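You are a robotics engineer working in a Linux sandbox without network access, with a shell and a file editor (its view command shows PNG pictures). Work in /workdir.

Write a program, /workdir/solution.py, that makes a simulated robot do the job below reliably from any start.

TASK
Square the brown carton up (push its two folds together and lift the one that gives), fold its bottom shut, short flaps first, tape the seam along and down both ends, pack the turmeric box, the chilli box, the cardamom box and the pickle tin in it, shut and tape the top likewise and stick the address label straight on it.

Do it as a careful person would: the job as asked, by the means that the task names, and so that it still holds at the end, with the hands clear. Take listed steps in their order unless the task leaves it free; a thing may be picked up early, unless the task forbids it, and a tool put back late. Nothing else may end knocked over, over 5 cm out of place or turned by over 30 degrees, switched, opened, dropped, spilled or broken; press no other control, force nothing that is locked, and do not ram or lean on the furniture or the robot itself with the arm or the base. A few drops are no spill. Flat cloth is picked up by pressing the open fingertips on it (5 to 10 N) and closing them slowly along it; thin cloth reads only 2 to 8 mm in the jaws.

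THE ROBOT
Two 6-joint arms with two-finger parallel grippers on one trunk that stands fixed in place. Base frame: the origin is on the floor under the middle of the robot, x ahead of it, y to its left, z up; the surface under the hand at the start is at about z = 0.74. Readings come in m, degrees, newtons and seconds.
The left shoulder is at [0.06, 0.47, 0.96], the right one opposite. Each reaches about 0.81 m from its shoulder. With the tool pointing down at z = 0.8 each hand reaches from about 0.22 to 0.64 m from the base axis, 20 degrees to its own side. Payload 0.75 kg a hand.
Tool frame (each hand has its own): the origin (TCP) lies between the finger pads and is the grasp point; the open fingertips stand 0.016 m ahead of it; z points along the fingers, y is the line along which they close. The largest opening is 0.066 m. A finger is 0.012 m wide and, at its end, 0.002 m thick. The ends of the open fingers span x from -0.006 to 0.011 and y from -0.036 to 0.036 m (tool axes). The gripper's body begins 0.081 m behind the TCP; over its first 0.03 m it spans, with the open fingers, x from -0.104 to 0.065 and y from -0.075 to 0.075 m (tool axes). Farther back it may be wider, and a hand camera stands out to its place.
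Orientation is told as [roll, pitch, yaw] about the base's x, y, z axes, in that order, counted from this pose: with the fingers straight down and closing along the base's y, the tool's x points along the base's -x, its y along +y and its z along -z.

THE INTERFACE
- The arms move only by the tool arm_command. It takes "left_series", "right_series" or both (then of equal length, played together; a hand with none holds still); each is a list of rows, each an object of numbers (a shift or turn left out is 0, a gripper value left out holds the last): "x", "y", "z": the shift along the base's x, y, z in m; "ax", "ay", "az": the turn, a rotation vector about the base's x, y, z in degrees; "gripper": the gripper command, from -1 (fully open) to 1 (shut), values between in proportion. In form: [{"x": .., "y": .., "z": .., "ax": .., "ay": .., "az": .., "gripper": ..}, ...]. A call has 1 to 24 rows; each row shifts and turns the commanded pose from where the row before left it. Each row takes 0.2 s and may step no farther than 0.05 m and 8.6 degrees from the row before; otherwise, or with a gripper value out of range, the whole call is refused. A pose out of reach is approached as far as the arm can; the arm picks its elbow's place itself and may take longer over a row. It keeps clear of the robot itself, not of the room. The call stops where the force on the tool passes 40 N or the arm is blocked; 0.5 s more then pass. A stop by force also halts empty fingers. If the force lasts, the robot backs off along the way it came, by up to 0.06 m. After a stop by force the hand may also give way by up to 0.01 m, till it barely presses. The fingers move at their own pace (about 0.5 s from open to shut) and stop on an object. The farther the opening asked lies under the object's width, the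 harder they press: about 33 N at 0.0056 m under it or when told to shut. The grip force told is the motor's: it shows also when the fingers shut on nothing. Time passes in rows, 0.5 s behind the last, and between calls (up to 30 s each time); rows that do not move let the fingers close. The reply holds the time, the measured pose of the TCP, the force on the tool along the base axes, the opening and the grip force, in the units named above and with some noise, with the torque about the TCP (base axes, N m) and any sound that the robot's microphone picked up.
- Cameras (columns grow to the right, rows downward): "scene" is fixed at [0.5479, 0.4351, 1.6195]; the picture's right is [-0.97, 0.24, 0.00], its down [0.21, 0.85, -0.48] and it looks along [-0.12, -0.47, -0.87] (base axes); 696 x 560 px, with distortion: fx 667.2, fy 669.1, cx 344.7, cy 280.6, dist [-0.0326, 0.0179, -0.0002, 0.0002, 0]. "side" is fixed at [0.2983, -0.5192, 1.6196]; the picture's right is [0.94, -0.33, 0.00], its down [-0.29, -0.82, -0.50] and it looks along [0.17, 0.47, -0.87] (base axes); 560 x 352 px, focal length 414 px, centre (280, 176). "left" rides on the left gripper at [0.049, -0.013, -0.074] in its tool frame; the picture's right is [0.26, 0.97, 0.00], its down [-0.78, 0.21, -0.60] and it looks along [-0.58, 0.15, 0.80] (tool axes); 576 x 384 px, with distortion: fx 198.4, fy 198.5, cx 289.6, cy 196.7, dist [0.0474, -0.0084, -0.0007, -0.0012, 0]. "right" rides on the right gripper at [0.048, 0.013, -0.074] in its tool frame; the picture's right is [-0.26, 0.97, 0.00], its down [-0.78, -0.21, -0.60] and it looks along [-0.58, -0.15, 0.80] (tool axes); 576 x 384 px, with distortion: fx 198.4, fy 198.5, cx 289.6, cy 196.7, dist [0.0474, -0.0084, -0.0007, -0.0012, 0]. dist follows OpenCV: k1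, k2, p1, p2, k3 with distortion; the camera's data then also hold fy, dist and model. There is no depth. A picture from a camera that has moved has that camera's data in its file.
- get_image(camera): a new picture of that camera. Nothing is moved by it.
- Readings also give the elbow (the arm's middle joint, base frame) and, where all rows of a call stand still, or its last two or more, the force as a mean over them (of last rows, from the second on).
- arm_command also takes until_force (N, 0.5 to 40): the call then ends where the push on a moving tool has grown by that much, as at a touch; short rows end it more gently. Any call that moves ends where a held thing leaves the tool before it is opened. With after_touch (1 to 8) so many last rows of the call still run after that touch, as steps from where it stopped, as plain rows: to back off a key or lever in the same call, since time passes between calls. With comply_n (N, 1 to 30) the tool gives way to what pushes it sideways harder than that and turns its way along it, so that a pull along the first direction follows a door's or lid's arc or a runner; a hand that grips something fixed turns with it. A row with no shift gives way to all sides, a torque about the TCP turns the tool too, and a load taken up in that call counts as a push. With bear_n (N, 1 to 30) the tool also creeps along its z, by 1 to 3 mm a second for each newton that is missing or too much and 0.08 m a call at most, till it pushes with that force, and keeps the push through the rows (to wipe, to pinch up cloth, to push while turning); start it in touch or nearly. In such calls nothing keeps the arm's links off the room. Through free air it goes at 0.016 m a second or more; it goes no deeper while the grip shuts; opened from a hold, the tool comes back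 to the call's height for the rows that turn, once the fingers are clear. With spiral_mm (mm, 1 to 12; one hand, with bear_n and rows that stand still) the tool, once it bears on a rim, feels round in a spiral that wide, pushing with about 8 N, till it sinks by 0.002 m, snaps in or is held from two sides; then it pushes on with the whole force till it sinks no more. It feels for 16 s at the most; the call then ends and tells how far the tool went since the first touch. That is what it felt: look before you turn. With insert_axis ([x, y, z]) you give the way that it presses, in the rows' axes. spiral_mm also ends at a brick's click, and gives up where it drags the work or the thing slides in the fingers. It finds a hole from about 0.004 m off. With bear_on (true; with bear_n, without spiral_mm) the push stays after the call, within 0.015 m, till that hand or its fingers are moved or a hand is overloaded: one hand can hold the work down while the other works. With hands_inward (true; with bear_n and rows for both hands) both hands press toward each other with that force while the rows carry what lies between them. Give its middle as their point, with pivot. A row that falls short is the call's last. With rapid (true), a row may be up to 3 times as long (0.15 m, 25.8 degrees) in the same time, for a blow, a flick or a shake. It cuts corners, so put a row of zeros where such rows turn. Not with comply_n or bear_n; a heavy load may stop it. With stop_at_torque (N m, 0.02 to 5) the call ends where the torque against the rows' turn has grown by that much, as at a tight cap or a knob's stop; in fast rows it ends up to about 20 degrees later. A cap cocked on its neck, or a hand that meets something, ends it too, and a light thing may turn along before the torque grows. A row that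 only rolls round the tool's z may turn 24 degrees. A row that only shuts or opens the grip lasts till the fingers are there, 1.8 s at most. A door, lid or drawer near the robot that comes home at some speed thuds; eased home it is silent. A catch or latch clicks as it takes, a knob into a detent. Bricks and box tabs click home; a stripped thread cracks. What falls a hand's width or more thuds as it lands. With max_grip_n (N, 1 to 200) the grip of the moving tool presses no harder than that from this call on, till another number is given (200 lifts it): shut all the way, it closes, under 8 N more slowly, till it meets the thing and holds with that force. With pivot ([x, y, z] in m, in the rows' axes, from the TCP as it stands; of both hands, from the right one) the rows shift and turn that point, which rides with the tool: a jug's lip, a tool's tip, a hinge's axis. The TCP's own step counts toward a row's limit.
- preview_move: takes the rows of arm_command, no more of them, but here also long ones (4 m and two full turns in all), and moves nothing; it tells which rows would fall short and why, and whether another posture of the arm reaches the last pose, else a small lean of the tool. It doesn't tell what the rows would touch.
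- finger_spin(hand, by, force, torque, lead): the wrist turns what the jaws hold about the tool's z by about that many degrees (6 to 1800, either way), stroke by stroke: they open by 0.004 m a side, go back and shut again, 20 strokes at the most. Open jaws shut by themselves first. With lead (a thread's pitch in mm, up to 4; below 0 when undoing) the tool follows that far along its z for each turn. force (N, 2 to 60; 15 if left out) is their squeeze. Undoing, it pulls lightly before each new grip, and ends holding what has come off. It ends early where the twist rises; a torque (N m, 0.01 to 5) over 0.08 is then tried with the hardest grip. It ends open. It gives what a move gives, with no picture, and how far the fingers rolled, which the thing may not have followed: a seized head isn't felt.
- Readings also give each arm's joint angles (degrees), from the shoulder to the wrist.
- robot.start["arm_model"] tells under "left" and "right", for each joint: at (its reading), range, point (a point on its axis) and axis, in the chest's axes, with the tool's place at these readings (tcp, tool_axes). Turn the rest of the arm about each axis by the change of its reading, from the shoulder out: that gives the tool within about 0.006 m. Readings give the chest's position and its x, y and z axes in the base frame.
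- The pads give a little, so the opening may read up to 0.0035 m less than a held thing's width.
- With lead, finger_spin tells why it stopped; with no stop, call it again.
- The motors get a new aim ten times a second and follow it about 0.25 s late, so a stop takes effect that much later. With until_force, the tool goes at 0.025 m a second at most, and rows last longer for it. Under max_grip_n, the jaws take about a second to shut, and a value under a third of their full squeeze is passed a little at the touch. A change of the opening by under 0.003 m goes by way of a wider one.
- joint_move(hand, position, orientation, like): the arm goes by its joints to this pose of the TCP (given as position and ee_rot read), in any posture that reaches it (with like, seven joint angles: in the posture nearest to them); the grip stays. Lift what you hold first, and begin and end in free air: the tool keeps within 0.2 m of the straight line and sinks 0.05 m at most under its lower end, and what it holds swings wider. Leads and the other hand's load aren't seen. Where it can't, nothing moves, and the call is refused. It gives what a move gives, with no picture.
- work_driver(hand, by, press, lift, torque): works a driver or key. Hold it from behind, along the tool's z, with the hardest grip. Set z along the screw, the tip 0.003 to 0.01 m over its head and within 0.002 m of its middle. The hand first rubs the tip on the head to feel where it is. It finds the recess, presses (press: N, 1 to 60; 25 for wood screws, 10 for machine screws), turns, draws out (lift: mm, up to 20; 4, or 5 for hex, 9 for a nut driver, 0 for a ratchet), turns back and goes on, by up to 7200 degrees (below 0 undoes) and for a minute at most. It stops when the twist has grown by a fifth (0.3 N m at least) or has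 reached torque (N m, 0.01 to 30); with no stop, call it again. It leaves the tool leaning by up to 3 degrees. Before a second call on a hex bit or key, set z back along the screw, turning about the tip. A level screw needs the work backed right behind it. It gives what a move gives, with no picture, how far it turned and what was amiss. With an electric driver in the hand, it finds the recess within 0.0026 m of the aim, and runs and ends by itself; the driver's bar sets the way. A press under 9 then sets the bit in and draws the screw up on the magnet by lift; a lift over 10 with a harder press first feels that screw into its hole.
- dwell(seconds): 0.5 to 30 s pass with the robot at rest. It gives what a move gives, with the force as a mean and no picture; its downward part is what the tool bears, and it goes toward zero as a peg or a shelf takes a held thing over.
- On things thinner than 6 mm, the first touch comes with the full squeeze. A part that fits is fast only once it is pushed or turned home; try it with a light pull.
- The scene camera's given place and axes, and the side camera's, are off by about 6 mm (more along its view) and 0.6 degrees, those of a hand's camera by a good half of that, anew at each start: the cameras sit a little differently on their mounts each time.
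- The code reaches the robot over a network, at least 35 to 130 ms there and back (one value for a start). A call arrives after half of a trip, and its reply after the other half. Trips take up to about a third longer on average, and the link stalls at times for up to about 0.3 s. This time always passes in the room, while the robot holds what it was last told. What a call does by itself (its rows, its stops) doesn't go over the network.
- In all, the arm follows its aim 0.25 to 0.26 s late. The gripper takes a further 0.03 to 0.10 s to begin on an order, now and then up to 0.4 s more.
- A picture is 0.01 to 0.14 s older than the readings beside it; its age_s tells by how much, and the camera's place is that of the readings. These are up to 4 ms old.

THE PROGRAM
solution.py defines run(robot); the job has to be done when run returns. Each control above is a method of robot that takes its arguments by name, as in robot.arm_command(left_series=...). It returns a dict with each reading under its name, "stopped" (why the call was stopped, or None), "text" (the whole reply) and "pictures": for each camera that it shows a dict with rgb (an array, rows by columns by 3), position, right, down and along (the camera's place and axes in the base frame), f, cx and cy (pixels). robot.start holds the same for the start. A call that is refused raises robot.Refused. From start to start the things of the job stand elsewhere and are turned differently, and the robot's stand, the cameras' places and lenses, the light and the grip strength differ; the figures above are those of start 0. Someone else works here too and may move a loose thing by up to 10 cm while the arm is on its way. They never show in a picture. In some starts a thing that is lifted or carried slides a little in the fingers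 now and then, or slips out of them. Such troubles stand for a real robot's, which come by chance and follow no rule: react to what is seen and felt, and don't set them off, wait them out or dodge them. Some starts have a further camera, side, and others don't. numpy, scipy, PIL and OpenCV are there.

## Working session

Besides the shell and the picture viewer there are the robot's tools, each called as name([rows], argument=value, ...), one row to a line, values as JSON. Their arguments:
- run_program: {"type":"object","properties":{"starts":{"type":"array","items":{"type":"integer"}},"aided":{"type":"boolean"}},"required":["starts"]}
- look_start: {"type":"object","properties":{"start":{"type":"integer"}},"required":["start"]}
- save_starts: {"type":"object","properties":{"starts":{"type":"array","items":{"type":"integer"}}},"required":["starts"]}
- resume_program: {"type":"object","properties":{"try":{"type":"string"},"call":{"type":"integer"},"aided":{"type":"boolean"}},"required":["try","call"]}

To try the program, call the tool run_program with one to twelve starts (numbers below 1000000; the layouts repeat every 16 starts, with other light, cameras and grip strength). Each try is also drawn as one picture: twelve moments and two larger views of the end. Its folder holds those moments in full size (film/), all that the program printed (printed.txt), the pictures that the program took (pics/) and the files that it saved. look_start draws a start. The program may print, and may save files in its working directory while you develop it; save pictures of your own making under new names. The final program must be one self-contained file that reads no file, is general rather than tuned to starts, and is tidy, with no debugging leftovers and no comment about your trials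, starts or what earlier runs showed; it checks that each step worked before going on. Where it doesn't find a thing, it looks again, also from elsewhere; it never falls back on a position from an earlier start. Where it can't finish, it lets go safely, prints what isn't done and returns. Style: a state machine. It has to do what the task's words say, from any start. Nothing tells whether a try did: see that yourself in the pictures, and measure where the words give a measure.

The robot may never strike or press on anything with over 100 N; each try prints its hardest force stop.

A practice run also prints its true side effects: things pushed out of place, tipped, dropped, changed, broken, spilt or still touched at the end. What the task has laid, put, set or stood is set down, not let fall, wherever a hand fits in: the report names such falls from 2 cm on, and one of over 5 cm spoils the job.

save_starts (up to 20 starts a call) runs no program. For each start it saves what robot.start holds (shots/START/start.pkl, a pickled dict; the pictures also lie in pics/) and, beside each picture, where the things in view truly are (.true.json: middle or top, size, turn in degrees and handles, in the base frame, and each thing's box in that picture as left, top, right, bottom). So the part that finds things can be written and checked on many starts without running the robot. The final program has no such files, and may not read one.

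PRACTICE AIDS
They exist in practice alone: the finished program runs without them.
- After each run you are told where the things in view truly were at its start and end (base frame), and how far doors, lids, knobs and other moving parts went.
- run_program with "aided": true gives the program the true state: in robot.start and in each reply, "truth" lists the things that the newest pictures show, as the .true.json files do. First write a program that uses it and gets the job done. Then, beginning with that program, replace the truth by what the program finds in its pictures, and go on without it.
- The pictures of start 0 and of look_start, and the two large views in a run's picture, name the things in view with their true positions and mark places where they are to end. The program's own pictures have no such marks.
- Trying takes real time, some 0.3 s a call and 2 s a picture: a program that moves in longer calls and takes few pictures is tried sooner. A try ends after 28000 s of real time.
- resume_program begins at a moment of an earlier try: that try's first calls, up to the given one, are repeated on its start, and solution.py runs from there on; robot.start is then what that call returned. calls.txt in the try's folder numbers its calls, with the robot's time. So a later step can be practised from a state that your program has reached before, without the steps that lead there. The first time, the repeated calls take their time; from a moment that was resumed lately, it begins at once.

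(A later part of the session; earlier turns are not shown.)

```bash
cd /workdir; cat src/10_geometry.py src/20_arms.py
```

```text
"""Square up a flat carton, tape its bottom, pack it, tape its top and label it.

Lengths are in metres and angles in degrees, in the robot's base frame.
"""
from collections import Counter, namedtuple
from dataclasses import dataclass, field, replace
from functools import lru_cache, partial
from itertools import product

import cv2
import numpy as np
from scipy.spatial.transform import Rotation

AHEAD, LEFT, UP = np.eye(3)
NONE = np.zeros(3)


class Trouble(Exception):
    """A step did not work."""


# ---------------------------------------------------------------- geometry

def sin(angle):
    return np.sin(np.radians(angle))


def cos(angle):
    return np.cos(np.radians(angle))


def vec(*values):
    return np.array(values, float)


def norm(v):
    return float(np.linalg.norm(v))


def unit(v):
    return np.asarray(v, float) / norm(v)


def heading(angle):
    return vec(cos(angle), sin(angle), 0)


def bearing(v):
    return float(np.degrees(np.arctan2(v[1], v[0])))


def wrap(angle, period=360):
    return (angle + period / 2) % period - period / 2


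def turn(rotvec):
    return cv2.Rodrigues(np.radians(np.asarray(rotvec, float)))[0]


def rotvec(matrix):
    return np.degrees(Rotation.from_matrix(matrix).as_rotvec())


def about_y(angle):
    c, s = cos(angle), sin(angle)
    return np.array([[c, 0, s], [0, 1, 0], [-s, 0, c]])


def about_z(angle):
    c, s = cos(angle), sin(angle)
    return np.array([[c, -s, 0], [s, c, 0], [0, 0, 1]])


def tool_axes(along, camera_side):
    """The tool pointing `along`, with its camera towards `camera_side`."""
    z = unit(along)
    x = unit(camera_side - z * (camera_side @ z))
    return np.column_stack([x, np.cross(z, x), z])


def leaning(towards, tilt):
    """The tool tilted from straight down `towards` a level direction, camera underneath."""
    return tool_axes(towards * sin(tilt) - UP * cos(tilt), -towards * cos(tilt) - UP * sin(tilt))


class Frame(namedtuple("Frame", "place axes")):
    def at(self, point):
        return self.place + self.axes @ point

    def carrying(self, other):
        return Frame(self.at(other.place), self.axes @ other.axes)


@lru_cache(maxsize=None)
def prism(sides):
    """The edges of the unit prism: their ends, and the outward normals of the two faces that meet there."""
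    faces = [heading(360 * k / sides) for k in range(sides)]
    corners = [heading(360 * (k + 0.5) / sides) / cos(180 / sides) for k in range(sides)]
    edges = [(corners[k - 1] + up, corners[k] + up, faces[k], up) for k in range(sides) for up in (UP, -UP)]
    return np.array(edges + [(corners[k - 1] - UP, corners[k - 1] + UP, faces[k - 1], faces[k]) for k in range(sides)])


class Box(namedtuple("Box", "middle axes half sides", defaults=(4,))):
    """A box, or with many sides a cylinder about its third axis."""

    def at(self, local):
        return self.middle + (local * self.half) @ self.axes.T

    def local(self, points):
        return (points - self.middle) @ self.axes / self.half

    def distance(self, points):
        beyond = np.abs((points - self.middle) @ self.axes)
        if self.sides > 4:
            beyond[..., :2] = np.linalg.norm(beyond[..., :2], axis=-1, keepdims=True) * vec(1, 0)
        beyond -= self.half
        return np.linalg.norm(np.maximum(beyond, 0), axis=-1) + np.minimum(beyond.max(axis=-1), 0)

    def hit(self, eye, points):
        """Whether the rays from the eye through the points meet the box."""
        start = self.local(eye)
        way = self.local(points) - start + 1e-12
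        near, far = np.sort([(-1 - start) / way, (1 - start) / way], axis=0)
        return np.maximum(near.max(axis=-1), 0) < far.min(axis=-1)

    def outline(self, eye, spacing):
        """Local places along the outline that the eye sees, and its directions there."""
        edges = prism(self.sides)
        facing = edges[:, 2:] @ self.local(eye) > 1
        starts, ends = np.moveaxis(edges[facing[:, 0] != facing[:, 1], :2], 1, 0)
        ways = self.at(ends) - self.at(starts)
        lengths = np.linalg.norm(ways, axis=1)
        run = np.arange(spacing / 2, lengths.sum(), spacing)
        edge = np.searchsorted(np.cumsum(lengths), run)
        left = (np.cumsum(lengths)[edge] - run) / lengths[edge]
        return ends[edge] + (starts - ends)[edge] * left[:, None], ways[edge] / lengths[edge, None]


def clearance(balls, boxes):
    """The least gap between balls (rows of x, y, z, radius) and boxes."""
    return min((float((box.distance(balls[:, :3]) - balls[:, 3]).min()) for box in boxes), default=1.0)


# ---------------------------------------------------------------- arms

WIDE = 0.066
FINGERTIP = vec(0.002, 0, 0.016)


class Goal(namedtuple("Goal", "place axes opening push", defaults=(None, None, None, NONE))):
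    """Where an arm's working point is to go and the force it is to exert there; what is left out stays as it is."""

    def shifted(self, shift):
        return self._replace(place=self.place + shift)

    def pushing(self, force):
        return self._replace(push=force)


class Arm:
    """Kinematics of one arm, and what it was last told.

    True joint angles are the readings plus `offset`. Moves are planned in true
    angles and sent as the poses that the robot would read there.
    """
    ELBOW, FOREARM, HAND = vec(0.05955, 0, 0.3), 0.3, 0.1997
    LOW = vec(-170, -99, 33, -169, -100, -169)
    HIGH = vec(170, 65, 165, 169, 121, 169)
    OFFSET_SPREAD = vec(1.3, 0.6, 0.6, 2.7, 2.7, 2.7)
    FRICTION = vec(0.15, 0.85, 0.45, 0.05, 0.15, 0.15)  # how far each joint trails its aim
    STIFFNESS = np.radians(vec(50, 250, 227, 78, 60, 12))  # N m per degree

    def __init__(self, name):
        self.name = name
        self.sign = 1 if name == "right" else -1
        self.shoulder = vec(0.06, -0.47 * self.sign, 0.96)
        self.offset = np.zeros(6)
        self.trailing = np.zeros(6)
        self.point, self.push = FINGERTIP, NONE
        self.reading = self.width = self.aim = self.told = None
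        self.hold(None)

    def hold(self, thing, weight=0.0, balls=()):
        """Note what the hand holds, with balls round it in tool axes."""
        self.held, self.weight, self.load = thing, weight, np.reshape(balls, (-1, 4))

    def chain(self, q):
        """Elbow, wrist, TCP and tool axes."""
        upper = about_z(self.sign * q[0]) @ about_y(q[1])
        fore = upper @ about_y(q[2])
        axes = fore @ about_z(self.sign * q[3]) @ about_y(q[4]) @ about_z(self.sign * q[5])
        elbow = self.shoulder + upper @ self.ELBOW
        wrist = elbow + fore[:, 2] * self.FOREARM
        return elbow, wrist, wrist + axes[:, 2] * self.HAND, axes

    def pose(self, q):
        _, _, tcp, axes = self.chain(q)
        return Goal(tcp + axes @ self.point, axes)

    def postures(self, goal):
        """The joint angles, within their limits, that reach the goal."""
        wrist = goal.place - goal.axes @ (self.point + UP * self.HAND) - self.shoulder
        upper = norm(self.ELBOW)
        crook = np.degrees(np.arctan2(self.ELBOW[0], self.ELBOW[2]))
        c = (wrist @ wrist - upper ** 2 - self.FOREARM ** 2) / (2 * upper * self.FOREARM)
        if abs(c) > 1:
            return []
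        bend = np.degrees(np.arccos(c))
        lift = np.degrees(np.arctan2(norm(wrist[:2]), wrist[2])
                          - np.arctan2(self.FOREARM * sin(bend), upper + self.FOREARM * c))
        m = (about_z(bearing(wrist)) @ about_y(lift + bend)).T @ goal.axes
        pitch = np.degrees(np.arccos(np.clip(m[2, 2], -1, 1)))
        found = [vec(self.sign * bearing(wrist), lift - crook, bend + crook, self.sign * bearing(s * m[:, 2]),
                     s * pitch, self.sign * bearing(s * vec(-m[2, 0], m[2, 1]))) for s in (1, -1)]
        return [q for q in found if np.all((q - self.offset > self.LOW) & (q - self.offset < self.HIGH))]

    def follow(self, q, goal):
        """The posture for a goal near the pose at q, or None."""
        found = [p for p in self.postures(goal) if np.abs(p - q).max() < 60]
        return found[0] if found else None

    def balls(self, q, opening):
        """Balls round the fingers, hand, load and forearm."""
        elbow, wrist, tcp, axes = self.chain(q)
        hand = np.vstack([hand_balls(opening), self.load])
        hand[:, :3] = tcp + hand[:, :3] @ axes.T
        return np.vstack([hand, np.c_[np.linspace(wrist, elbow, 7), np.full(7, 0.035)]])

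    def room_along(self, path, boxes, bend=18):
        """The least gap to the boxes at the path's goals, in the best posture; -1 where it is out of reach."""
        def room(q):
            gaps = []
            for goal in path:
                q = self.follow(q, goal)
                if q is None or abs(q[4]) < bend:
                    return -1
                gaps.append(clearance(self.balls(q, path[0].opening or WIDE), boxes))
            return min(gaps)
        return max(map(room, self.postures(path[0])), default=-1)

    def first_possible(self, paths):
        """The first of the paths that the arm can follow from where it is."""
        for path in paths:
            if plan_lines({self: path}, {self: self.aim}):
                return path
        raise Trouble("the %s arm does not reach" % self.name)

    def strain(self, q):
        """How far the joints yield to the push and to the load's weight."""
        def work(angles):
            _, _, tcp, axes = self.chain(angles)
            return (tcp + axes @ self.point) @ self.push + (tcp + axes @ self.point * 0.4)[2] * self.weight
        return np.degrees([work(q + d) - work(q - d) for d in np.eye(6) / 2]) / self.STIFFNESS

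    @property
    def goal(self):
        return self.pose(self.aim)._replace(push=self.push)

    @property
    def hand(self):
        return Frame(*self.chain(self.reading + self.offset)[2:])

    @property
    def now(self):
        return self.pose(self.reading + self.offset)

    def by(self, shift, opening=None):
        return Goal(self.goal.place + shift, None, opening)

    def back(self, distance, opening=None):
        return self.by(-self.goal.axes[:, 2] * distance, opening)

    def settle(self):
        """Take the readings as what the arm is being told; right only where it presses on nothing."""
        self.push = NONE
        self.told = self.chain(self.reading + self.FRICTION * self.trailing + self.strain(self.reading))[2:]

    def row(self, q, opening, push=NONE):
        """The row of arm_command that takes the arm on to the true angles q."""
        before = self.aim + self.strain(self.aim)
        self.aim, self.push = q, push
        q = q + self.strain(q)
        self.trailing = np.clip(self.trailing + (q - before) / 0.15, -1, 1)
        tcp, axes = self.chain(q - self.offset + self.FRICTION * self.trailing)[2:]
        shift, twist = tcp - self.told[0], rotvec(axes @ self.told[1].T)
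        shift *= 0.0499 / max(0.0499, norm(shift))
        twist *= 8.55 / max(8.55, norm(twist))
        self.told = self.told[0] + shift, turn(twist) @ self.told[1]
        row = dict(zip(("x", "y", "z", "ax", "ay", "az"), map(float, np.r_[shift, twist])))
        if opening is not None:
            row["gripper"] = float(np.clip(1 - 2 * opening / WIDE, -1, 1))
        return row


def hand_balls(opening):
    half = opening / 2
    side = [(x, half + r, z, r) for z, r, xs in ((0.012, 0.003, (-0.003, 0.008)), (-0.005, 0.004, (-0.008, 0.01)),
                                                 (-0.025, 0.007, (-0.011, 0.012)), (-0.05, 0.011, (-0.017, 0.017)))
            for x in xs] + [(0, 0.058, -0.095, 0.017), (0, 0.03, -0.095, 0.022)]
    middle = [(0.054, 0.013, -0.087, 0.012), (0.054, -0.013, -0.087, 0.012), (-0.081, 0, -0.105, 0.027),
              (-0.045, 0, -0.12, 0.02), (0, 0, -0.115, 0.033), (0, 0, -0.155, 0.033)]
    return np.array(side + [(x, -y, z, r) for x, y, z, r in side] + middle)


def between(start, end, part):
    return Goal(start.place + (end.place - start.place) * part,
                turn(rotvec(end.axes @ start.axes.T) * part) @ start.axes, end.opening,
                start.push + (end.push - start.push) * part)


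def completed(goal, before):
    if goal.place is None:
        goal = goal._replace(place=before.place, push=before.push)
    return goal._replace(axes=before.axes) if goal.axes is None else goal


def carried(goal, middle, *stages):
    """The goals of a hand on a thing that makes each (shift, turn about its middle) in turn."""
    path = [goal]
    for shift, twist in stages:
        count = int(norm(twist) / 6) + 1
        part = turn(twist / count)
        for _ in range(count):
            place, axes, _, push = path[-1]
            path.append(Goal(middle + part @ (place - middle) + shift / count, part @ axes, None, part @ push))
            middle = middle + shift / count
    return path[1:]


def plan_lines(paths, starts, step=0.035):
    """Rows of {arm: (angles, opening)} along straight lines through the goals, the arms in step.

    Gives None where a line leaves the arm's reach.
    """
    rows, q, pushes = [], dict(starts), {arm: arm.push for arm in paths}
    for k in range(max(map(len, paths.values()))):
        legs = {}
        for arm, path in paths.items():
            start = arm.pose(q[arm])._replace(push=pushes[arm])
            legs[arm] = start, completed(path[k] if k < len(path) else Goal(), start)
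            pushes[arm] = legs[arm][1].push
        count = 1.0
        for arm, (start, end) in legs.items():
            length, angle = norm(end.place - start.place), norm(rotvec(end.axes @ start.axes.T))
            count = max(count, length / step, angle / 7, (length + np.radians(angle) * norm(arm.point)) / 0.04,
                        norm(end.push - start.push) / 3)
        done, stride = 0.0, 1 / np.ceil(count)
        while done < 1 - 1e-6:
            for share in (1, 1 / 2, 1 / 4, 1 / 8, 1 / 16):
                part = min(1.0, done + stride * share)
                new = {arm: arm.follow(q[arm], between(*legs[arm], part)) for arm in paths}
                if all(p is not None and np.abs(p - q[arm]).max() < 12 for arm, p in new.items()):
                    break
            else:
                return None
            done, q = part, new
            rows.append({arm: (q[arm], *between(*legs[arm], part)[2:]) for arm in paths})
    return rows


def plan_swing(arm, postures):
    """Joint angles, row by row, straight from each posture to the next."""
    rows = []
    for start, end in zip(postures, postures[1:]):
        poses = [arm.chain(q)[2:] for q in np.linspace(start, end, 9)]
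        pace = max(max(norm(b[0] - a[0]) / 0.042, norm(rotvec(b[1] @ a[1].T)) / 7.5) for a, b in zip(poses, poses[1:]))
        rows += list(np.linspace(start, end, int(max(8 * pace, np.abs(end - start).max() / 11)) + 2)[1:])
    return rows


class Body:
    """Both arms, moved through the robot's controls."""
    REST = vec(5, -35, 105, 0, 80, 0)

    def __init__(self, robot, obstacles):
        self.robot = robot
        self.obstacles = obstacles
        self.left, self.right = self.arms = Arm("left"), Arm("right")
        self.take(robot.start)
        for arm in self.arms:
            self.start_afresh(arm)

    def take(self, reply):
        for arm in self.arms:
            arm.reading = np.delete(np.asarray(reply[arm.name + "_joint angles"], float), 2)
            arm.width = reply[arm.name + "_gripper_width"]
        self.time = reply["t"]

    @staticmethod
    def start_afresh(arm):
        arm.settle()
        arm.aim = arm.reading + arm.offset

    def play(self, rows, **options):
        """Send planned rows; tells whether they ran to their end."""
        for first in range(0, len(rows), 24):
            part, began = rows[first:first + 24], self.time
            series = {arm.name + "_series": [arm.row(*row[arm]) for row in part] for arm in part[0]}
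            reply = self.robot.arm_command(**series, **options)
            self.take(reply)
            if reply["stopped"] or self.time - began < 0.2 * len(part):
                for arm in part[0]:
                    self.start_afresh(arm)
                return False
        return True

    def move(self, left=None, right=None, step=0.035, may_stop=False, **options):
        """Go along straight lines through a goal, or a list of goals, for either hand."""
        paths = {arm: [path] if isinstance(path, Goal) else path
                 for arm, path in zip(self.arms, (left, right)) if path is not None}
        rows = plan_lines(paths, {arm: arm.aim for arm in paths}, step)
        if rows is None:
            raise Trouble("a move leads out of reach")
        ended = self.play(rows, **options)
        if not ended and not may_stop:
            raise Trouble("a move was stopped")
        return ended

    def move_one(self, arm, path, **options):
        return self.move(**{arm.name: path}, **options)

    def correct(self, *arms):
        """In free air, take out what the hands have come to rest beside their goals."""
        for _ in range(2):
            off = [arm for arm in arms if norm(arm.now.place - arm.goal.place) > 0.0025]
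            for arm in arms:
                arm.settle()
            if not off:
                return
            goals = {arm.name: arm.goal for arm in off}
            for arm in off:
                self.start_afresh(arm)
            self.move(**goals)

    def room(self, arm, q, opening):
        """How near the arm in this posture comes to things or to the other arm."""
        other = self.right if arm is self.left else self.left
        mine, theirs = arm.balls(q, opening), other.balls(other.aim, other.width)
        gaps = np.linalg.norm(mine[:, None, :3] - theirs[:, :3], axis=2) - mine[:, 3:] - theirs[:, 3]
        return min(clearance(mine, self.obstacles()), float(gaps.min()) - 0.015)

    def free_way(self, arm, end, opening):
        """Joint angles, row by row, of the shortest way to a posture that keeps clear, if need be back and up first."""
        def ways_out(q):
            place, axes = arm.pose(q)[:2]
            inwards, back = unit((arm.shoulder - place) * vec(1, 1, 0)), -axes[:, 2] * 0.06

            def moved(shift):
                near = (arm.follow(q, Goal(place + shift + inwards * nearer, axes)) for nearer in (0, 0.05, 0.1))
                return next((p for p in near if p is not None), q + vec(0, -110 * shift[2], 0, 0, 0, 0))
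            return [[q], [q, moved(back)]] + [way for up in (0.06, 0.13, 0.22) for way in
                                              ([q, moved(UP * up)], [q, moved(back), moved(back + UP * up)])]

        @lru_cache(maxsize=None)
        def room_between(*ends):
            return min(self.room(arm, q, opening) / (2 if abs(q[4]) < 14 else 1) for q in plan_swing(arm, np.array(ends)))
        ways = [out + middle + home[::-1] for out, middle, home in product(ways_out(arm.aim), ([], [self.REST]), ways_out(end))]
        needed, best = min(0.03, self.room(arm, arm.aim, opening), self.room(arm, end, opening)) - 0.003, (-1, None)
        for way in sorted(ways, key=lambda postures: np.linalg.norm(np.diff(postures, axis=0), axis=1).sum()):
            room = min(room_between(tuple(a), tuple(b)) for a, b in zip(way, way[1:]))
            if room > best[0] + 0.001:
                best = room, way
            if room >= needed:
                break
        if best[0] < min(needed - 0.002, 0.005):
            raise Trouble("no free way for the %s arm" % arm.name)
        return plan_swing(arm, best[1])

    def swing(self, arm, end, opening=None):
        """Go through free air to a posture."""
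        way = self.free_way(arm, end, max(arm.width, opening or 0))
        bent = np.array([abs(q[4] - arm.offset[4]) > 14 for q in way])
        for rows in np.split(way, np.flatnonzero(np.diff(bent)) + 1):
            if abs(rows[0][4] - arm.offset[4]) <= 14:
                self.by_joints(arm, rows[-1])
            elif not self.play([{arm: (q, opening)} for q in rows]):
                raise Trouble("the %s arm was stopped on its way" % arm.name)
        arm.settle()

    def swing_both(self, *ends):
        """Take both arms at once, in an upward bow, to postures high over the table and each on its own side."""
        count = max(len(plan_swing(arm, [arm.aim, end])) for arm, end in zip(self.arms, ends))
        bow = vec(0, -min(count * 0.6, 12), 0, 0, 0, 0)
        rows = [{arm: (arm.aim + (end - arm.aim) * part + bow * sin(180 * part), None if arm.held else WIDE)
                 for arm, end in zip(self.arms, ends)} for part in np.linspace(0, 1, int(count * 1.2) + 2)[1:]]
        if not self.play(rows + rows[-1:]):
            raise Trouble("an arm was stopped on its way")

    def by_joints(self, arm, q):
        """Go straight to a posture by the joints, as the wrist must where it is nearly stretched."""
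        tcp, axes = arm.chain(q - arm.offset)[2:]
        told = Rotation.from_matrix(axes @ np.diag([-1.0, 1, -1])).as_euler("xyz", degrees=True)
        self.take(self.robot.joint_move(hand=arm.name, position=tcp.tolist(), orientation=told.tolist(),
                                        like=np.insert(q - arm.offset, 2, 0).tolist()))
        arm.aim, arm.told = q, (tcp, axes)

    def choose(self, arm, paths, touching, fitting=np.any):
        """The first path, with its starting posture, that keeps the wrist bent and meets nothing but `touching`.

        Failing that, the one that comes nearest to it; None if none can be followed.
        """
        best, boxes = None, self.obstacles(touching, "table")
        for path in paths:
            for q in sorted(filter(fitting, arm.postures(path[0])), key=lambda p: np.abs(p - arm.aim).sum()):
                postures = [row[arm][0] for row in plan_lines({arm: path}, {arm: q}) or ()]
                room = min((clearance(arm.balls(p, path[0].opening or arm.width), boxes) for p in postures), default=-1)
                if room > -0.016:
                    lack = max(18 - min(abs(p[4]) for p in postures), 0) + max(0.004 - room, 0) * 3000
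                    if not lack:
                        return path, q
                    if best is None or lack < best[0] - 1:
                        best = lack, path, q
        return best and best[1:]

    def approach(self, arm, paths, touching="carton", fitting=np.any):
        """Go through free air to the start of the best of these paths, and give that path."""
        chosen = self.choose(arm, paths, touching, fitting)
        if not chosen:
            raise Trouble("the %s arm has no way to the %s" % (arm.name, touching))
        path, q = chosen
        self.swing(arm, q, path[0].opening)
        self.correct(arm)
        return path

    def rest(self, *arms):
        for arm in arms:
            if np.abs(arm.aim - self.REST).max() > 10:
                self.swing(arm, self.REST)
```

```bash
cd /workdir; sed -n 1,385p src/60_job.py
```

```text
# ---------------------------------------------------------------- the goods

class GoodsWork(Bench):
    """Picking the goods up and putting them down."""
    HOLDS = [Hold(tilt, aside, roll) for tilt in (0, 20, 38) for aside in (0, -12, 12, -22, 22) for roll in (0, 180)]

    @staticmethod
    def way_down(good, hold):
        """From where the hand's camera sees a good, over it, to the grip."""
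        grip = good.grasp(hold)
        return [good.grasp(hold, 0.035, WIDE).shifted(-grip.axes[:, 2] * 0.035), good.grasp(hold, 0.035), grip]

    def room_at(self, arm, good, hold):
        return arm.room_along(self.way_down(good, hold)[::2], self.obstacles(good.name, "table"))

    def lift_good(self, arm, turned, hold):
        """Pick up a good, turned as given, where it is seen to lie; False if it no longer lies about there."""
        body, good = self.body, self.things[turned.name]
        good.become(turned)
        body.approach(arm, [self.way_down(good, hold)], good.name)
        if self.see(good.name, arm) > 0.012:
            return False
        _, above, grip = self.way_down(good, hold)
        body.move_one(arm, above, step=0.015)
        body.correct(arm)
        body.move_one(arm, grip, step=0.008)
        body.move_one(arm, Goal(opening=0))
        if abs(arm.width - good.size[1]) > 0.007:
            raise Trouble("the %s is not in the jaws" % good.name)
        hand = arm.hand
        arm.hold(self.things.pop(good.name), 1.2, np.c_[(good.balls()[:, :3] - hand.place) @ hand.axes, np.full(3, 0.022)])
        self.grip = hold
        body.move_one(arm, good.grasp(hold, 0.065), step=0.02)
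        return True

    def put_down(self, arm, spot):
        body = self.body
        body.approach(arm, [[spot.grasp(self.grip, 0.05), spot.grasp(self.grip)]], spot.name)
        body.move_one(arm, spot.grasp(self.grip, -0.002), step=0.012)
        arm.hold(None)
        self.things[spot.name] = spot
        body.move_one(arm, Goal(opening=WIDE))
        body.move_one(arm, spot.grasp(self.grip, 0.065), step=0.02)

    def free_spots(self, good):
        """Places on the table for a good, each with the room round it."""
        boxes, table = self.obstacles(good.name, "table"), self.table
        for x in np.arange(table.near + 0.05, 0.57, 0.02):
            for y in np.arange(table.left - 0.045, -0.06, -0.02):
                for yaw in [good.yaw] + [bearing(vec(x, y, 0) - arm.shoulder) for arm in self.arms]:
                    spot = replace(good, x=x, y=y, yaw=yaw)
                    room = clearance(spot.balls(), boxes)
                    if room > 0.016:
                        yield room, spot

    def grips(self, arm, good):
        """The ways to take a good, each with its room; best first."""
        found = [(min(self.room_at(arm, turned, hold), 0.015) - (hold.tilt + 3 * abs(hold.aside)) / 1e4, turned, hold)
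                 for turned in good.turns() for hold in self.HOLDS if not (good.round and hold.aside)]
        return sorted((grip for grip in found if grip[0] > -0.014), key=lambda grip: -grip[0])[:10]

    def relocate(self, good, spots):
        """Take a good to the first of the spots that a hand can take it to; False if there is none."""
        for arm, other in (self.arms, self.arms[::-1]):
            for _, turned, hold in self.grips(arm, good):
                ends = (end for spot in spots for end in sorted(spot.turns(), key=lambda s: abs(wrap(s.yaw - turned.yaw)))[:2])
                end = next((end for end in ends if self.room_at(arm, end, hold) > 0.008), None)
                if end:
                    self.body.rest(other)
                    if self.lift_good(arm, turned, hold):
                        self.put_down(arm, end)
                    return True
        return False

    @staticmethod
    def in_the_way(good, keep_out, margin):
        balls, boxes = keep_out
        return min(clearance(balls, good.boxes()), clearance(good.balls(), boxes)) < margin

    def park(self, goods, keep_out):
        """Put one of the goods where it is not in the way, or else nearer to the left hand."""
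        for good in sorted(goods, key=lambda g: -g.y):
            spots = [spot for _, spot in sorted(self.free_spots(good),
                                                key=lambda pair: norm(pair[1].foot - good.foot) / 8 - min(pair[0], 0.035))]
            if self.relocate(good, [spot for spot in spots if not self.in_the_way(spot, keep_out, 0.028)][:120]):
                return True
            reach = min(norm(good.foot - self.left.shoulder) - 0.05, 0.66)
            if self.relocate(good, [spot for spot in spots if norm(spot.foot - self.left.shoulder) < reach][:120]):
                return True
        return False

    def packing_grip(self, good, hold):
        """The good, turned as the right hand best takes it for packing; None where it cannot."""
        room, turned = max(((min(self.room_at(self.right, turned, hold), 0.02) - abs(wrap(turned.yaw - 65)) / 1e5, turned)
                            for turned in good.turns()), key=lambda grip: grip[0])
        return turned if room > 0.006 else None

    def hand_over(self, goods, hold):
        """Put one of the goods where the right hand can take it."""
        handy = vec(self.carton.x - 0.03, 0.03, self.table.height)
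        for good in goods:
            spots = sorted(self.free_spots(good), key=lambda pair: norm(pair[1].foot - handy) - min(pair[0], 0.05))
            if self.relocate(good, [spot for _, spot in spots[:150] if self.room_at(self.right, spot, hold) > 0.014]):
                return True
        return False

    def put_inside(self, along, side):
        """Set the good in the right hand on the carton's floor, beside its near or far wall."""
        body, arm, c, good = self.body, self.right, self.carton, self.right.held

        def inside(short, out, lift):
            axes = turn(-c.along * 24 * side) @ leaning(c.along, self.grip.tilt)
            return Goal(c.at(along - short, out * side, good.grip_height + 0.008 - c.DEPTH + lift) + axes @ FINGERTIP, axes)
        self.reach_one("carton", arm, lambda: [[inside(0.015, 0.029, 0.2), inside(0.015, 0.029, 0)]])
        body.move(right=inside(0.015, 0.029, 0.13), step=0.025)
        body.correct(arm)
        body.move(right=[inside(0.015, 0.029, 0.055), inside(0.015, 0.038, 0.04), inside(0.015, 0.038, 0.01),
                         inside(0, 0.038, 0.006), inside(0, 0.038, 0)], step=0.01)
        if arm.width < 0.02:
            raise Trouble("the %s has slipped out" % good.name)
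        if arm.now.place[2] > arm.goal.place[2] + 0.02:
            raise Trouble("the %s does not go down" % good.name)
        arm.hold(None)
        body.move(right=Goal(opening=min(good.size[1] + 0.012, WIDE)))
        body.move(right=[inside(0.008, 0.034, 0.04), inside(0.012, 0.034, 0.2)], step=0.02)


# ---------------------------------------------------------------- the carton

class CartonWork(Bench):
    """Moving, squaring, folding and turning the carton."""

    @property
    def work_place(self):
        """Where the carton is shut and taped: well on the table and in reach of both hands."""
        return Carton(np.clip(self.table.near + 0.115, 0.41, 0.427), -0.19, 27, self.table.height)

    @property
    def packing_place(self):
        return Carton(0.44, -0.22, 0, self.table.height, upright=True)

    @property
    def holding(self):
        """The left hand pressing the long flaps down, a finger on each."""
        return Goal(self.carton.at(0.08, 0, 0.007), leaning(-self.carton.along, 42), WIDE, -UP * 17)

    @staticmethod
    def at_fold(flat, arm, along, up, tilt):
        return Goal(flat.at(along, -0.01, up), leaning(arm.sign * flat.along, tilt), 0.05)

    def squaring_way(self, flat, arm, beyond=0.0):
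        """Where a hand goes while it opens the flat carton."""
        left = ((0.256, 0.04, 18), (0.256, 0.002, 18), (0.234 - beyond, 0.002, 18), (0.24, 0.01, 36),
                (0.242, 0.014, 45), (0.244, 0.017, 54))
        right = (-0.186, 0.04, 22), (-0.186, 0.004, 22), (-0.128, 0.055, 17), (-0.09, 0.15, 10), (0.07, 0.17, 22)
        return [self.at_fold(flat, arm, *step) for step in (left if arm is self.left else right)]

    def goods_keep_out(self, site):
        """Balls round the left hand, and boxes round the carton, while it is opened at a site and stood up."""
        hand = [self.left.balls(q, 0.05) for goal in self.squaring_way(site, self.left)[1::3]
                for q in self.left.postures(goal)[:1]]
        swept = [site.with_values(values).patch()[1] for values in np.linspace(self.carton.values, site.values, 4)[1:]]
        standing = self.work_place.patch()[1]._replace(half=vec(0.11, 0.19, 0.3))
        return np.vstack(hand), ([] if site is self.carton else swept) + [standing]

    def suits(self, site, margin):
        """Whether the carton can be opened at a site once the goods are out of the way."""
        fixed = self.obstacles("carton", "table", *GOODS)
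        rim = np.array([(*site.at(along, ahead, 0.02), 0) for along in np.linspace(-0.17, 0.24, 15) for ahead in (0, 0.1365)])
        return (min(site.at(along, 0, 0)[0] for along in (-0.17, 0.24)) > self.table.near + 0.04 + margin
                and abs(site.yaw) < 22 and clearance(rim, fixed) > 0.008 + margin
                and all(arm.room_along(self.squaring_way(site, arm, 1.5 * margin), fixed, 12 + 300 * margin) > margin / 2
                        for arm in self.arms))

    def squaring_site(self):
        """The site for opening the carton that takes the least dragging and clearing, and the goods in its way."""
        flat, best = self.carton, None
        moves = [vec(x / 50, y / 50, 0) for x in range(-8, 4) for y in range(-7, 9)]
        for effort, move in sorted(((norm(m) + 0.03 * m.any(), m) for m in moves), key=lambda pair: pair[0]):
            site, margin = (flat.with_values(flat.values + move), 0.01) if effort else (flat, 0)
            if (best is None or effort < best[0]) and self.suits(site, margin):
                keep_out = self.goods_keep_out(site)
                goods = [good for good in self.goods if self.in_the_way(good, keep_out, 0.005 + margin)]
                effort += sum(1 if good.name in self.stuck else 0.05 for good in goods)
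                if best is None or effort < best[0]:
                    best = effort, site, goods
        if not best:
            raise Trouble("there is no room to open the carton")
        return best[1:]

    def drag_flat(self, site):
        """Press the open fingertips on the middle of the flat carton and slide it to a site."""
        flat = self.carton

        def plan():
            middle = flat.at(0.03, 0, 0.014)
            shift = site.at(0.03, 0, 0.014) - middle
            for tilt in (0, 15, 28):
                on = Goal(middle, leaning(heading(bearing(middle - self.right.shoulder)), tilt), WIDE)
                sliding = on.pushing(unit(shift) * 4 - UP * 12)
                yield [on.shifted(UP * 0.05), on, on.pushing(-UP * 12), sliding, sliding.shifted(shift),
                       on.shifted(shift), on.shifted(shift + UP * 0.06)]
        self.body.move(right=self.reach_one("carton", self.right, plan)[1:], step=0.008)
        flat.become(site)
        self.see("carton")

    def open_flat(self):
        """Push the folds together till the carton buckles, and lift the right one."""
        body, flat = self.body, self.carton
        left, right = (partial(self.at_fold, flat, arm) for arm in self.arms)

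        def span():
            return norm(self.left.now.place - self.right.now.place)
        self.reach_both(lambda arm: [self.squaring_way(flat, arm)])
        body.move([left(0.256, 0.002, 18), left(0.244, 0.002, 18)], right(-0.186, 0.004, 22), step=0.008)
        body.move(right=right(-0.148, 0.006, 22), step=0.004)
        shut = span()
        body.move(left(0.236, 0.017, 52), right(-0.128, 0.055, 17), step=0.003)
        for more in (0.006, 0.014, 0.022):
            body.move(left(0.238 - more / 2, 0.018, 54 + more * 200), right(-0.128 + more, 0.075, 25), step=0.004)
            if shut - span() > 0.007:
                break
        else:
            body.move([left(0.244, 0.004, 18), left(0.256, 0.004, 18)],
                      [right(-0.16, 0.006, 22), right(-0.186, 0.006, 22)], step=0.006)
            raise Trouble("the carton did not open")

    def at_folds(self, corner, lift, gap=0.0):
        """Both hands at the folds of the carton opened so far; past square its left fold rises."""
        flat, tipped = self.carton, max(corner - 90, 0)
        along = flat.LONG * (1 - cos(tipped)) - flat.SHORT * cos(corner - tipped) - 0.005 - gap
        return (self.at_fold(flat, self.left, flat.LONG + 0.003 + gap, lift + flat.LONG * sin(tipped), 53),
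                self.at_fold(flat, self.right, along, lift / 2 - 0.004 + flat.SHORT * sin(corner - tipped), 10 + tipped / 4))

    def bend_square(self, start):
        """Bend the carton as far past square as it goes, so that it stays open, and let it spring back."""
        flat = self.carton
        self.move_both([self.at_folds(corner, 0.018) for corner in np.linspace(start, 139, 9)], step=0.01)
        self.move_both([self.at_folds(corner, 0.005) for corner in (120, 105, 90, 75)] + [self.at_folds(60, 0.005, 0.02)],
                       step=0.012)
        self.things["carton"] = Tube(flat.x, flat.y, flat.yaw, flat.table, 68)
        self.body.move(self.left.by(UP * 0.05), self.right.by(UP * 0.05))
        self.see("carton")

    @staticmethod
    def at_end(arm, middle, along, tilt, roll, gap=0.0):
        """A hand that presses both fingertips on its end of the carton, or stands off from it by a gap."""
        inwards = arm.sign * along
        return Goal(middle - inwards * (Carton.LENGTH / 2 + 0.002 + gap), leaning(inwards, tilt) @ about_z(arm.sign * roll),
                    0.06, NONE if gap else inwards * 4.5)

    def carry_carton(self, plan, new):
        """Follow a plan that closes in on the carton, carries it till it stands as `new` does, and lets it go."""
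        pairs = self.reach_both(plan)
        self.move_both(pairs[1:3], step=0.006)
        self.move_both(pairs[3:-2], step=0.012)
        self.things["carton"] = new
        self.move_both(pairs[-2:], step=0.006)
        self.body.move(*(arm.first_possible([[arm.back(0.03)], [arm.goal]]) for arm in self.arms))
        self.see("carton")

    def stand_up(self):
        """Press the opened carton square between level hands, and stand it on its top flaps."""
        tube, new = self.carton, self.work_place

        def plan(arm):
            goal = partial(self.at_end, arm)
            first = tube.at(tube.LONG / 2, 0, 0.123 + arm.sign * 0.005)
            last = new.foot + new.across * (0.034 + arm.sign * 0.005) + UP * tube.HALF_HEIGHT
            high = new.foot + vec(0.01, 0, 0.21)
            overhang = max(arm.sign * tube.SHORT * cos(tube.corner), 0)
            for roll in (-90, 90):
                rolling = carried(goal(high + UP * arm.sign * 0.005, LEFT, 90, roll), high, (NONE, LEFT * 90))
                yield ([goal(first, tube.along, 90, roll, gap) for gap in (0.025 + overhang, 1e-4, 0)]
                       + [goal(first + UP * 0.04, tube.along, 90, roll)] + rolling
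                       + [goal(last + UP * up, new.along, 75, roll + 90, gap) for up, gap in ((0.03, 0), (0, 0), (0, 0.02))])
        self.carry_carton(plan, new)

    def shift_carton(self, place):
        """Take the carton by its ends, square it, and put it at the given place."""
        c = self.carton
        place = replace(place, yaw=np.clip(place.yaw, c.yaw - 35, c.yaw + 35))

        def plan(arm):
            goal, first = partial(self.at_end, arm), c.at(0, 0, -0.03)
            last, facing = first + place.foot - c.foot, heading(c.yaw + c.corner)
            first = first + (facing - c.along) * arm.sign * c.LENGTH / 2
            for tilt in (65, 50, 80, 40):
                yield [step.pushing(step.push * (1.4 if c.upright else 0.6)) for step in
                       [goal(first + UP * up, facing, tilt, 0, gap) for up, gap in ((0, 0.03), (0, 1e-4), (0, 0), (0.01, 0))]
                       + [goal(last + UP * up, place.along, tilt, 0, gap) for up, gap in ((0.01, 0), (0, 0), (0, 0.025))]]
        self.carry_carton(plan, replace(c, x=place.x, y=place.y, yaw=place.yaw, corner=90))

    def fold_short_flaps(self):
        """Fold both in; the left hand stays on its flap, and the right one creases its own so that it stays down."""
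        body, c = self.body, self.carton

        def arc(arm, angle):
            return Goal(c.at(-arm.sign * (0.123 - 0.06 * sin(angle)), 0, 0.006 * sin(angle) + 0.06 * cos(angle)),
                        leaning(arm.sign * c.along, 63 - 13 * arm.sign), 0.06)
        self.move_both(self.reach_both(lambda arm: [[arc(arm, a) for a in (-20, 0, 20, 45, 65, 82)]])[1:], step=0.01)
        c.flaps[:2] = 94, max(c.flaps[1], 52)
        on = Goal(c.at(0.08, 0.04, 0.01))
        body.move(left=[Goal(c.at(0.1, 0, 0.05)), Goal(c.at(0.1, 0.04, 0.05), None, 0.035), Goal(c.at(0.082, 0.04, 0.025)),
                        on, on.pushing(-UP * 7)], step=0.012)
        body.move(right=[arc(self.right, 112), Goal(c.at(-0.07, 0, 0.04)), Goal(c.at(-0.11, 0, 0.09))], step=0.015)
        creasing = self.reach_one("carton", self.right, lambda: [[
            Goal(c.at(-0.12, 0.015, 0.06), leaning(c.across, 15), WIDE),
            Goal(c.at(-0.118, 0.015, 0)), Goal(c.at(-0.12, 0.015, -0.03))]])
        body.move(right=creasing[1:], step=0.01)
        body.move(right=Goal(opening=0))
        creased = self.right.width < 0.012
        c.flaps[1] = 91
        body.move(right=Goal(opening=WIDE))
        body.move(right=[Goal(c.at(-0.118, 0.015, 0.03)), Goal(c.at(-0.15, 0, 0.09))])
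        if not creased:
            raise Trouble("the right short flap is not creased")

    def crease_long_flap(self, arm):
        """The right hand takes the near flap by its right end, the left the far flap by its left end, and folds it."""
        body, c, flap = self.body, self.carton, 2 if arm is self.right else 3

        def grip(side, angle, out=0.06, opening=None):
            spoke = UP * cos(angle) + arm.sign * c.across * sin(angle)
            return Goal(c.at(-arm.sign * 0.088, -arm.sign * c.WIDTH / 2, c.STEP) + spoke * out,
                        tool_axes(arm.sign * c.along, side * spoke), opening)
        folding = self.reach_one("carton", arm, lambda: [
            [grip(side, c.flaps[flap], 0.12, 0.04)] + [grip(side, a) for a in np.linspace(c.flaps[flap], 72, 13)]
            for side in (-1, 1)])[1:]
        body.move_one(arm, folding[0], step=0.015)
        body.move_one(arm, Goal(opening=0))
        if not 0.001 < arm.width < 0.006:
            raise Trouble("the long flap is not in the jaws")
        body.move_one(arm, folding[1:])
        c.flaps[flap] = 70
        return [goal for goal in folding[::-1] if abs(goal.axes[2, 0]) < cos(35)]

    def fold_long_flaps(self):
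        """Fold both in, till the left hand holds them down, a finger on each."""
        body, c = self.body, self.carton
        self.crease_long_flap(self.right)
        if self.left.push.any():
            body.move(left=[self.left.by(UP * 0.025), Goal(c.at(0.16, 0.04, 0.06))], step=0.02)
        body.move(left=self.crease_long_flap(self.left))
        body.move(left=Goal(opening=0.025))
        body.move(left=self.left.back(0.06))
        c.flaps[[0, 3]] = 88, 36
        arc = [Goal(c.at(0.08, 0.055 - 0.056 * sin(a), 0.006 + 0.056 * cos(a)), self.holding.axes, WIDE,
                    -(c.across * cos(a) + UP * sin(a)) * push) for a, push in ((25, 0), (40, 2), (55, 4), (72, 5))]
        body.approach(self.left, [[arc[0].shifted(UP * 0.05)] + arc])
        body.move(left=arc, step=0.008)
        body.move(right=Goal(opening=0.012))
        body.move(right=self.right.by(-c.along * 0.045), step=0.012)
        body.move(left=self.holding, step=0.008)
        c.flaps[:] = 89, 91, 85, 85
        self.see("carton")
        if c.flaps[2:].min() < 70:
            raise Trouble("the long flaps are not down")

    def turn_over(self):
        """Take the carton by its ends, roll it over in the air and stand it on its bottom for packing."""
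        c, new = self.carton, self.packing_place

        def plan(arm):
            goal, roll = partial(self.at_end, arm), 90 + arm.sign * 90
            first, last = c.at(0, 0, -0.068), new.at(0, 0, 0.068 - c.DEPTH)
            high, tilt = (c.foot + new.foot) / 2 + UP * 0.21, 66 - arm.sign * 11
            yield ([goal(first, c.along, tilt, roll, gap) for gap in (0.03, 1e-4, 0)]
                   + [goal(first + UP * 0.03, c.along, tilt + 5, roll)]
                   + [goal(high, new.along, 90, roll - rolled) for rolled in (0, 90, 180)]
                   + [goal(last + UP * up, new.along, 45 + up * 100, roll - 180, gap)
                      for up, gap in ((0.05, 0), (0, 0), (0, 0.02))])
        self.carry_carton(plan, new)


# ---------------------------------------------------------------- the tape

class TapeWork(Bench):
    """Taking the tape gun, drawing it along the seam and putting it back."""
    # Postures with its nose down; held any flatter, its weight turns it in the jaws.
    HANGING = vec(0, -5, 102, -88, 105, 97), vec(0, -15, 112, -78, -30, 78)

    @staticmethod
    def wrist_for_gun(q):
        return q[4] > 0 and q[5] > 0
```

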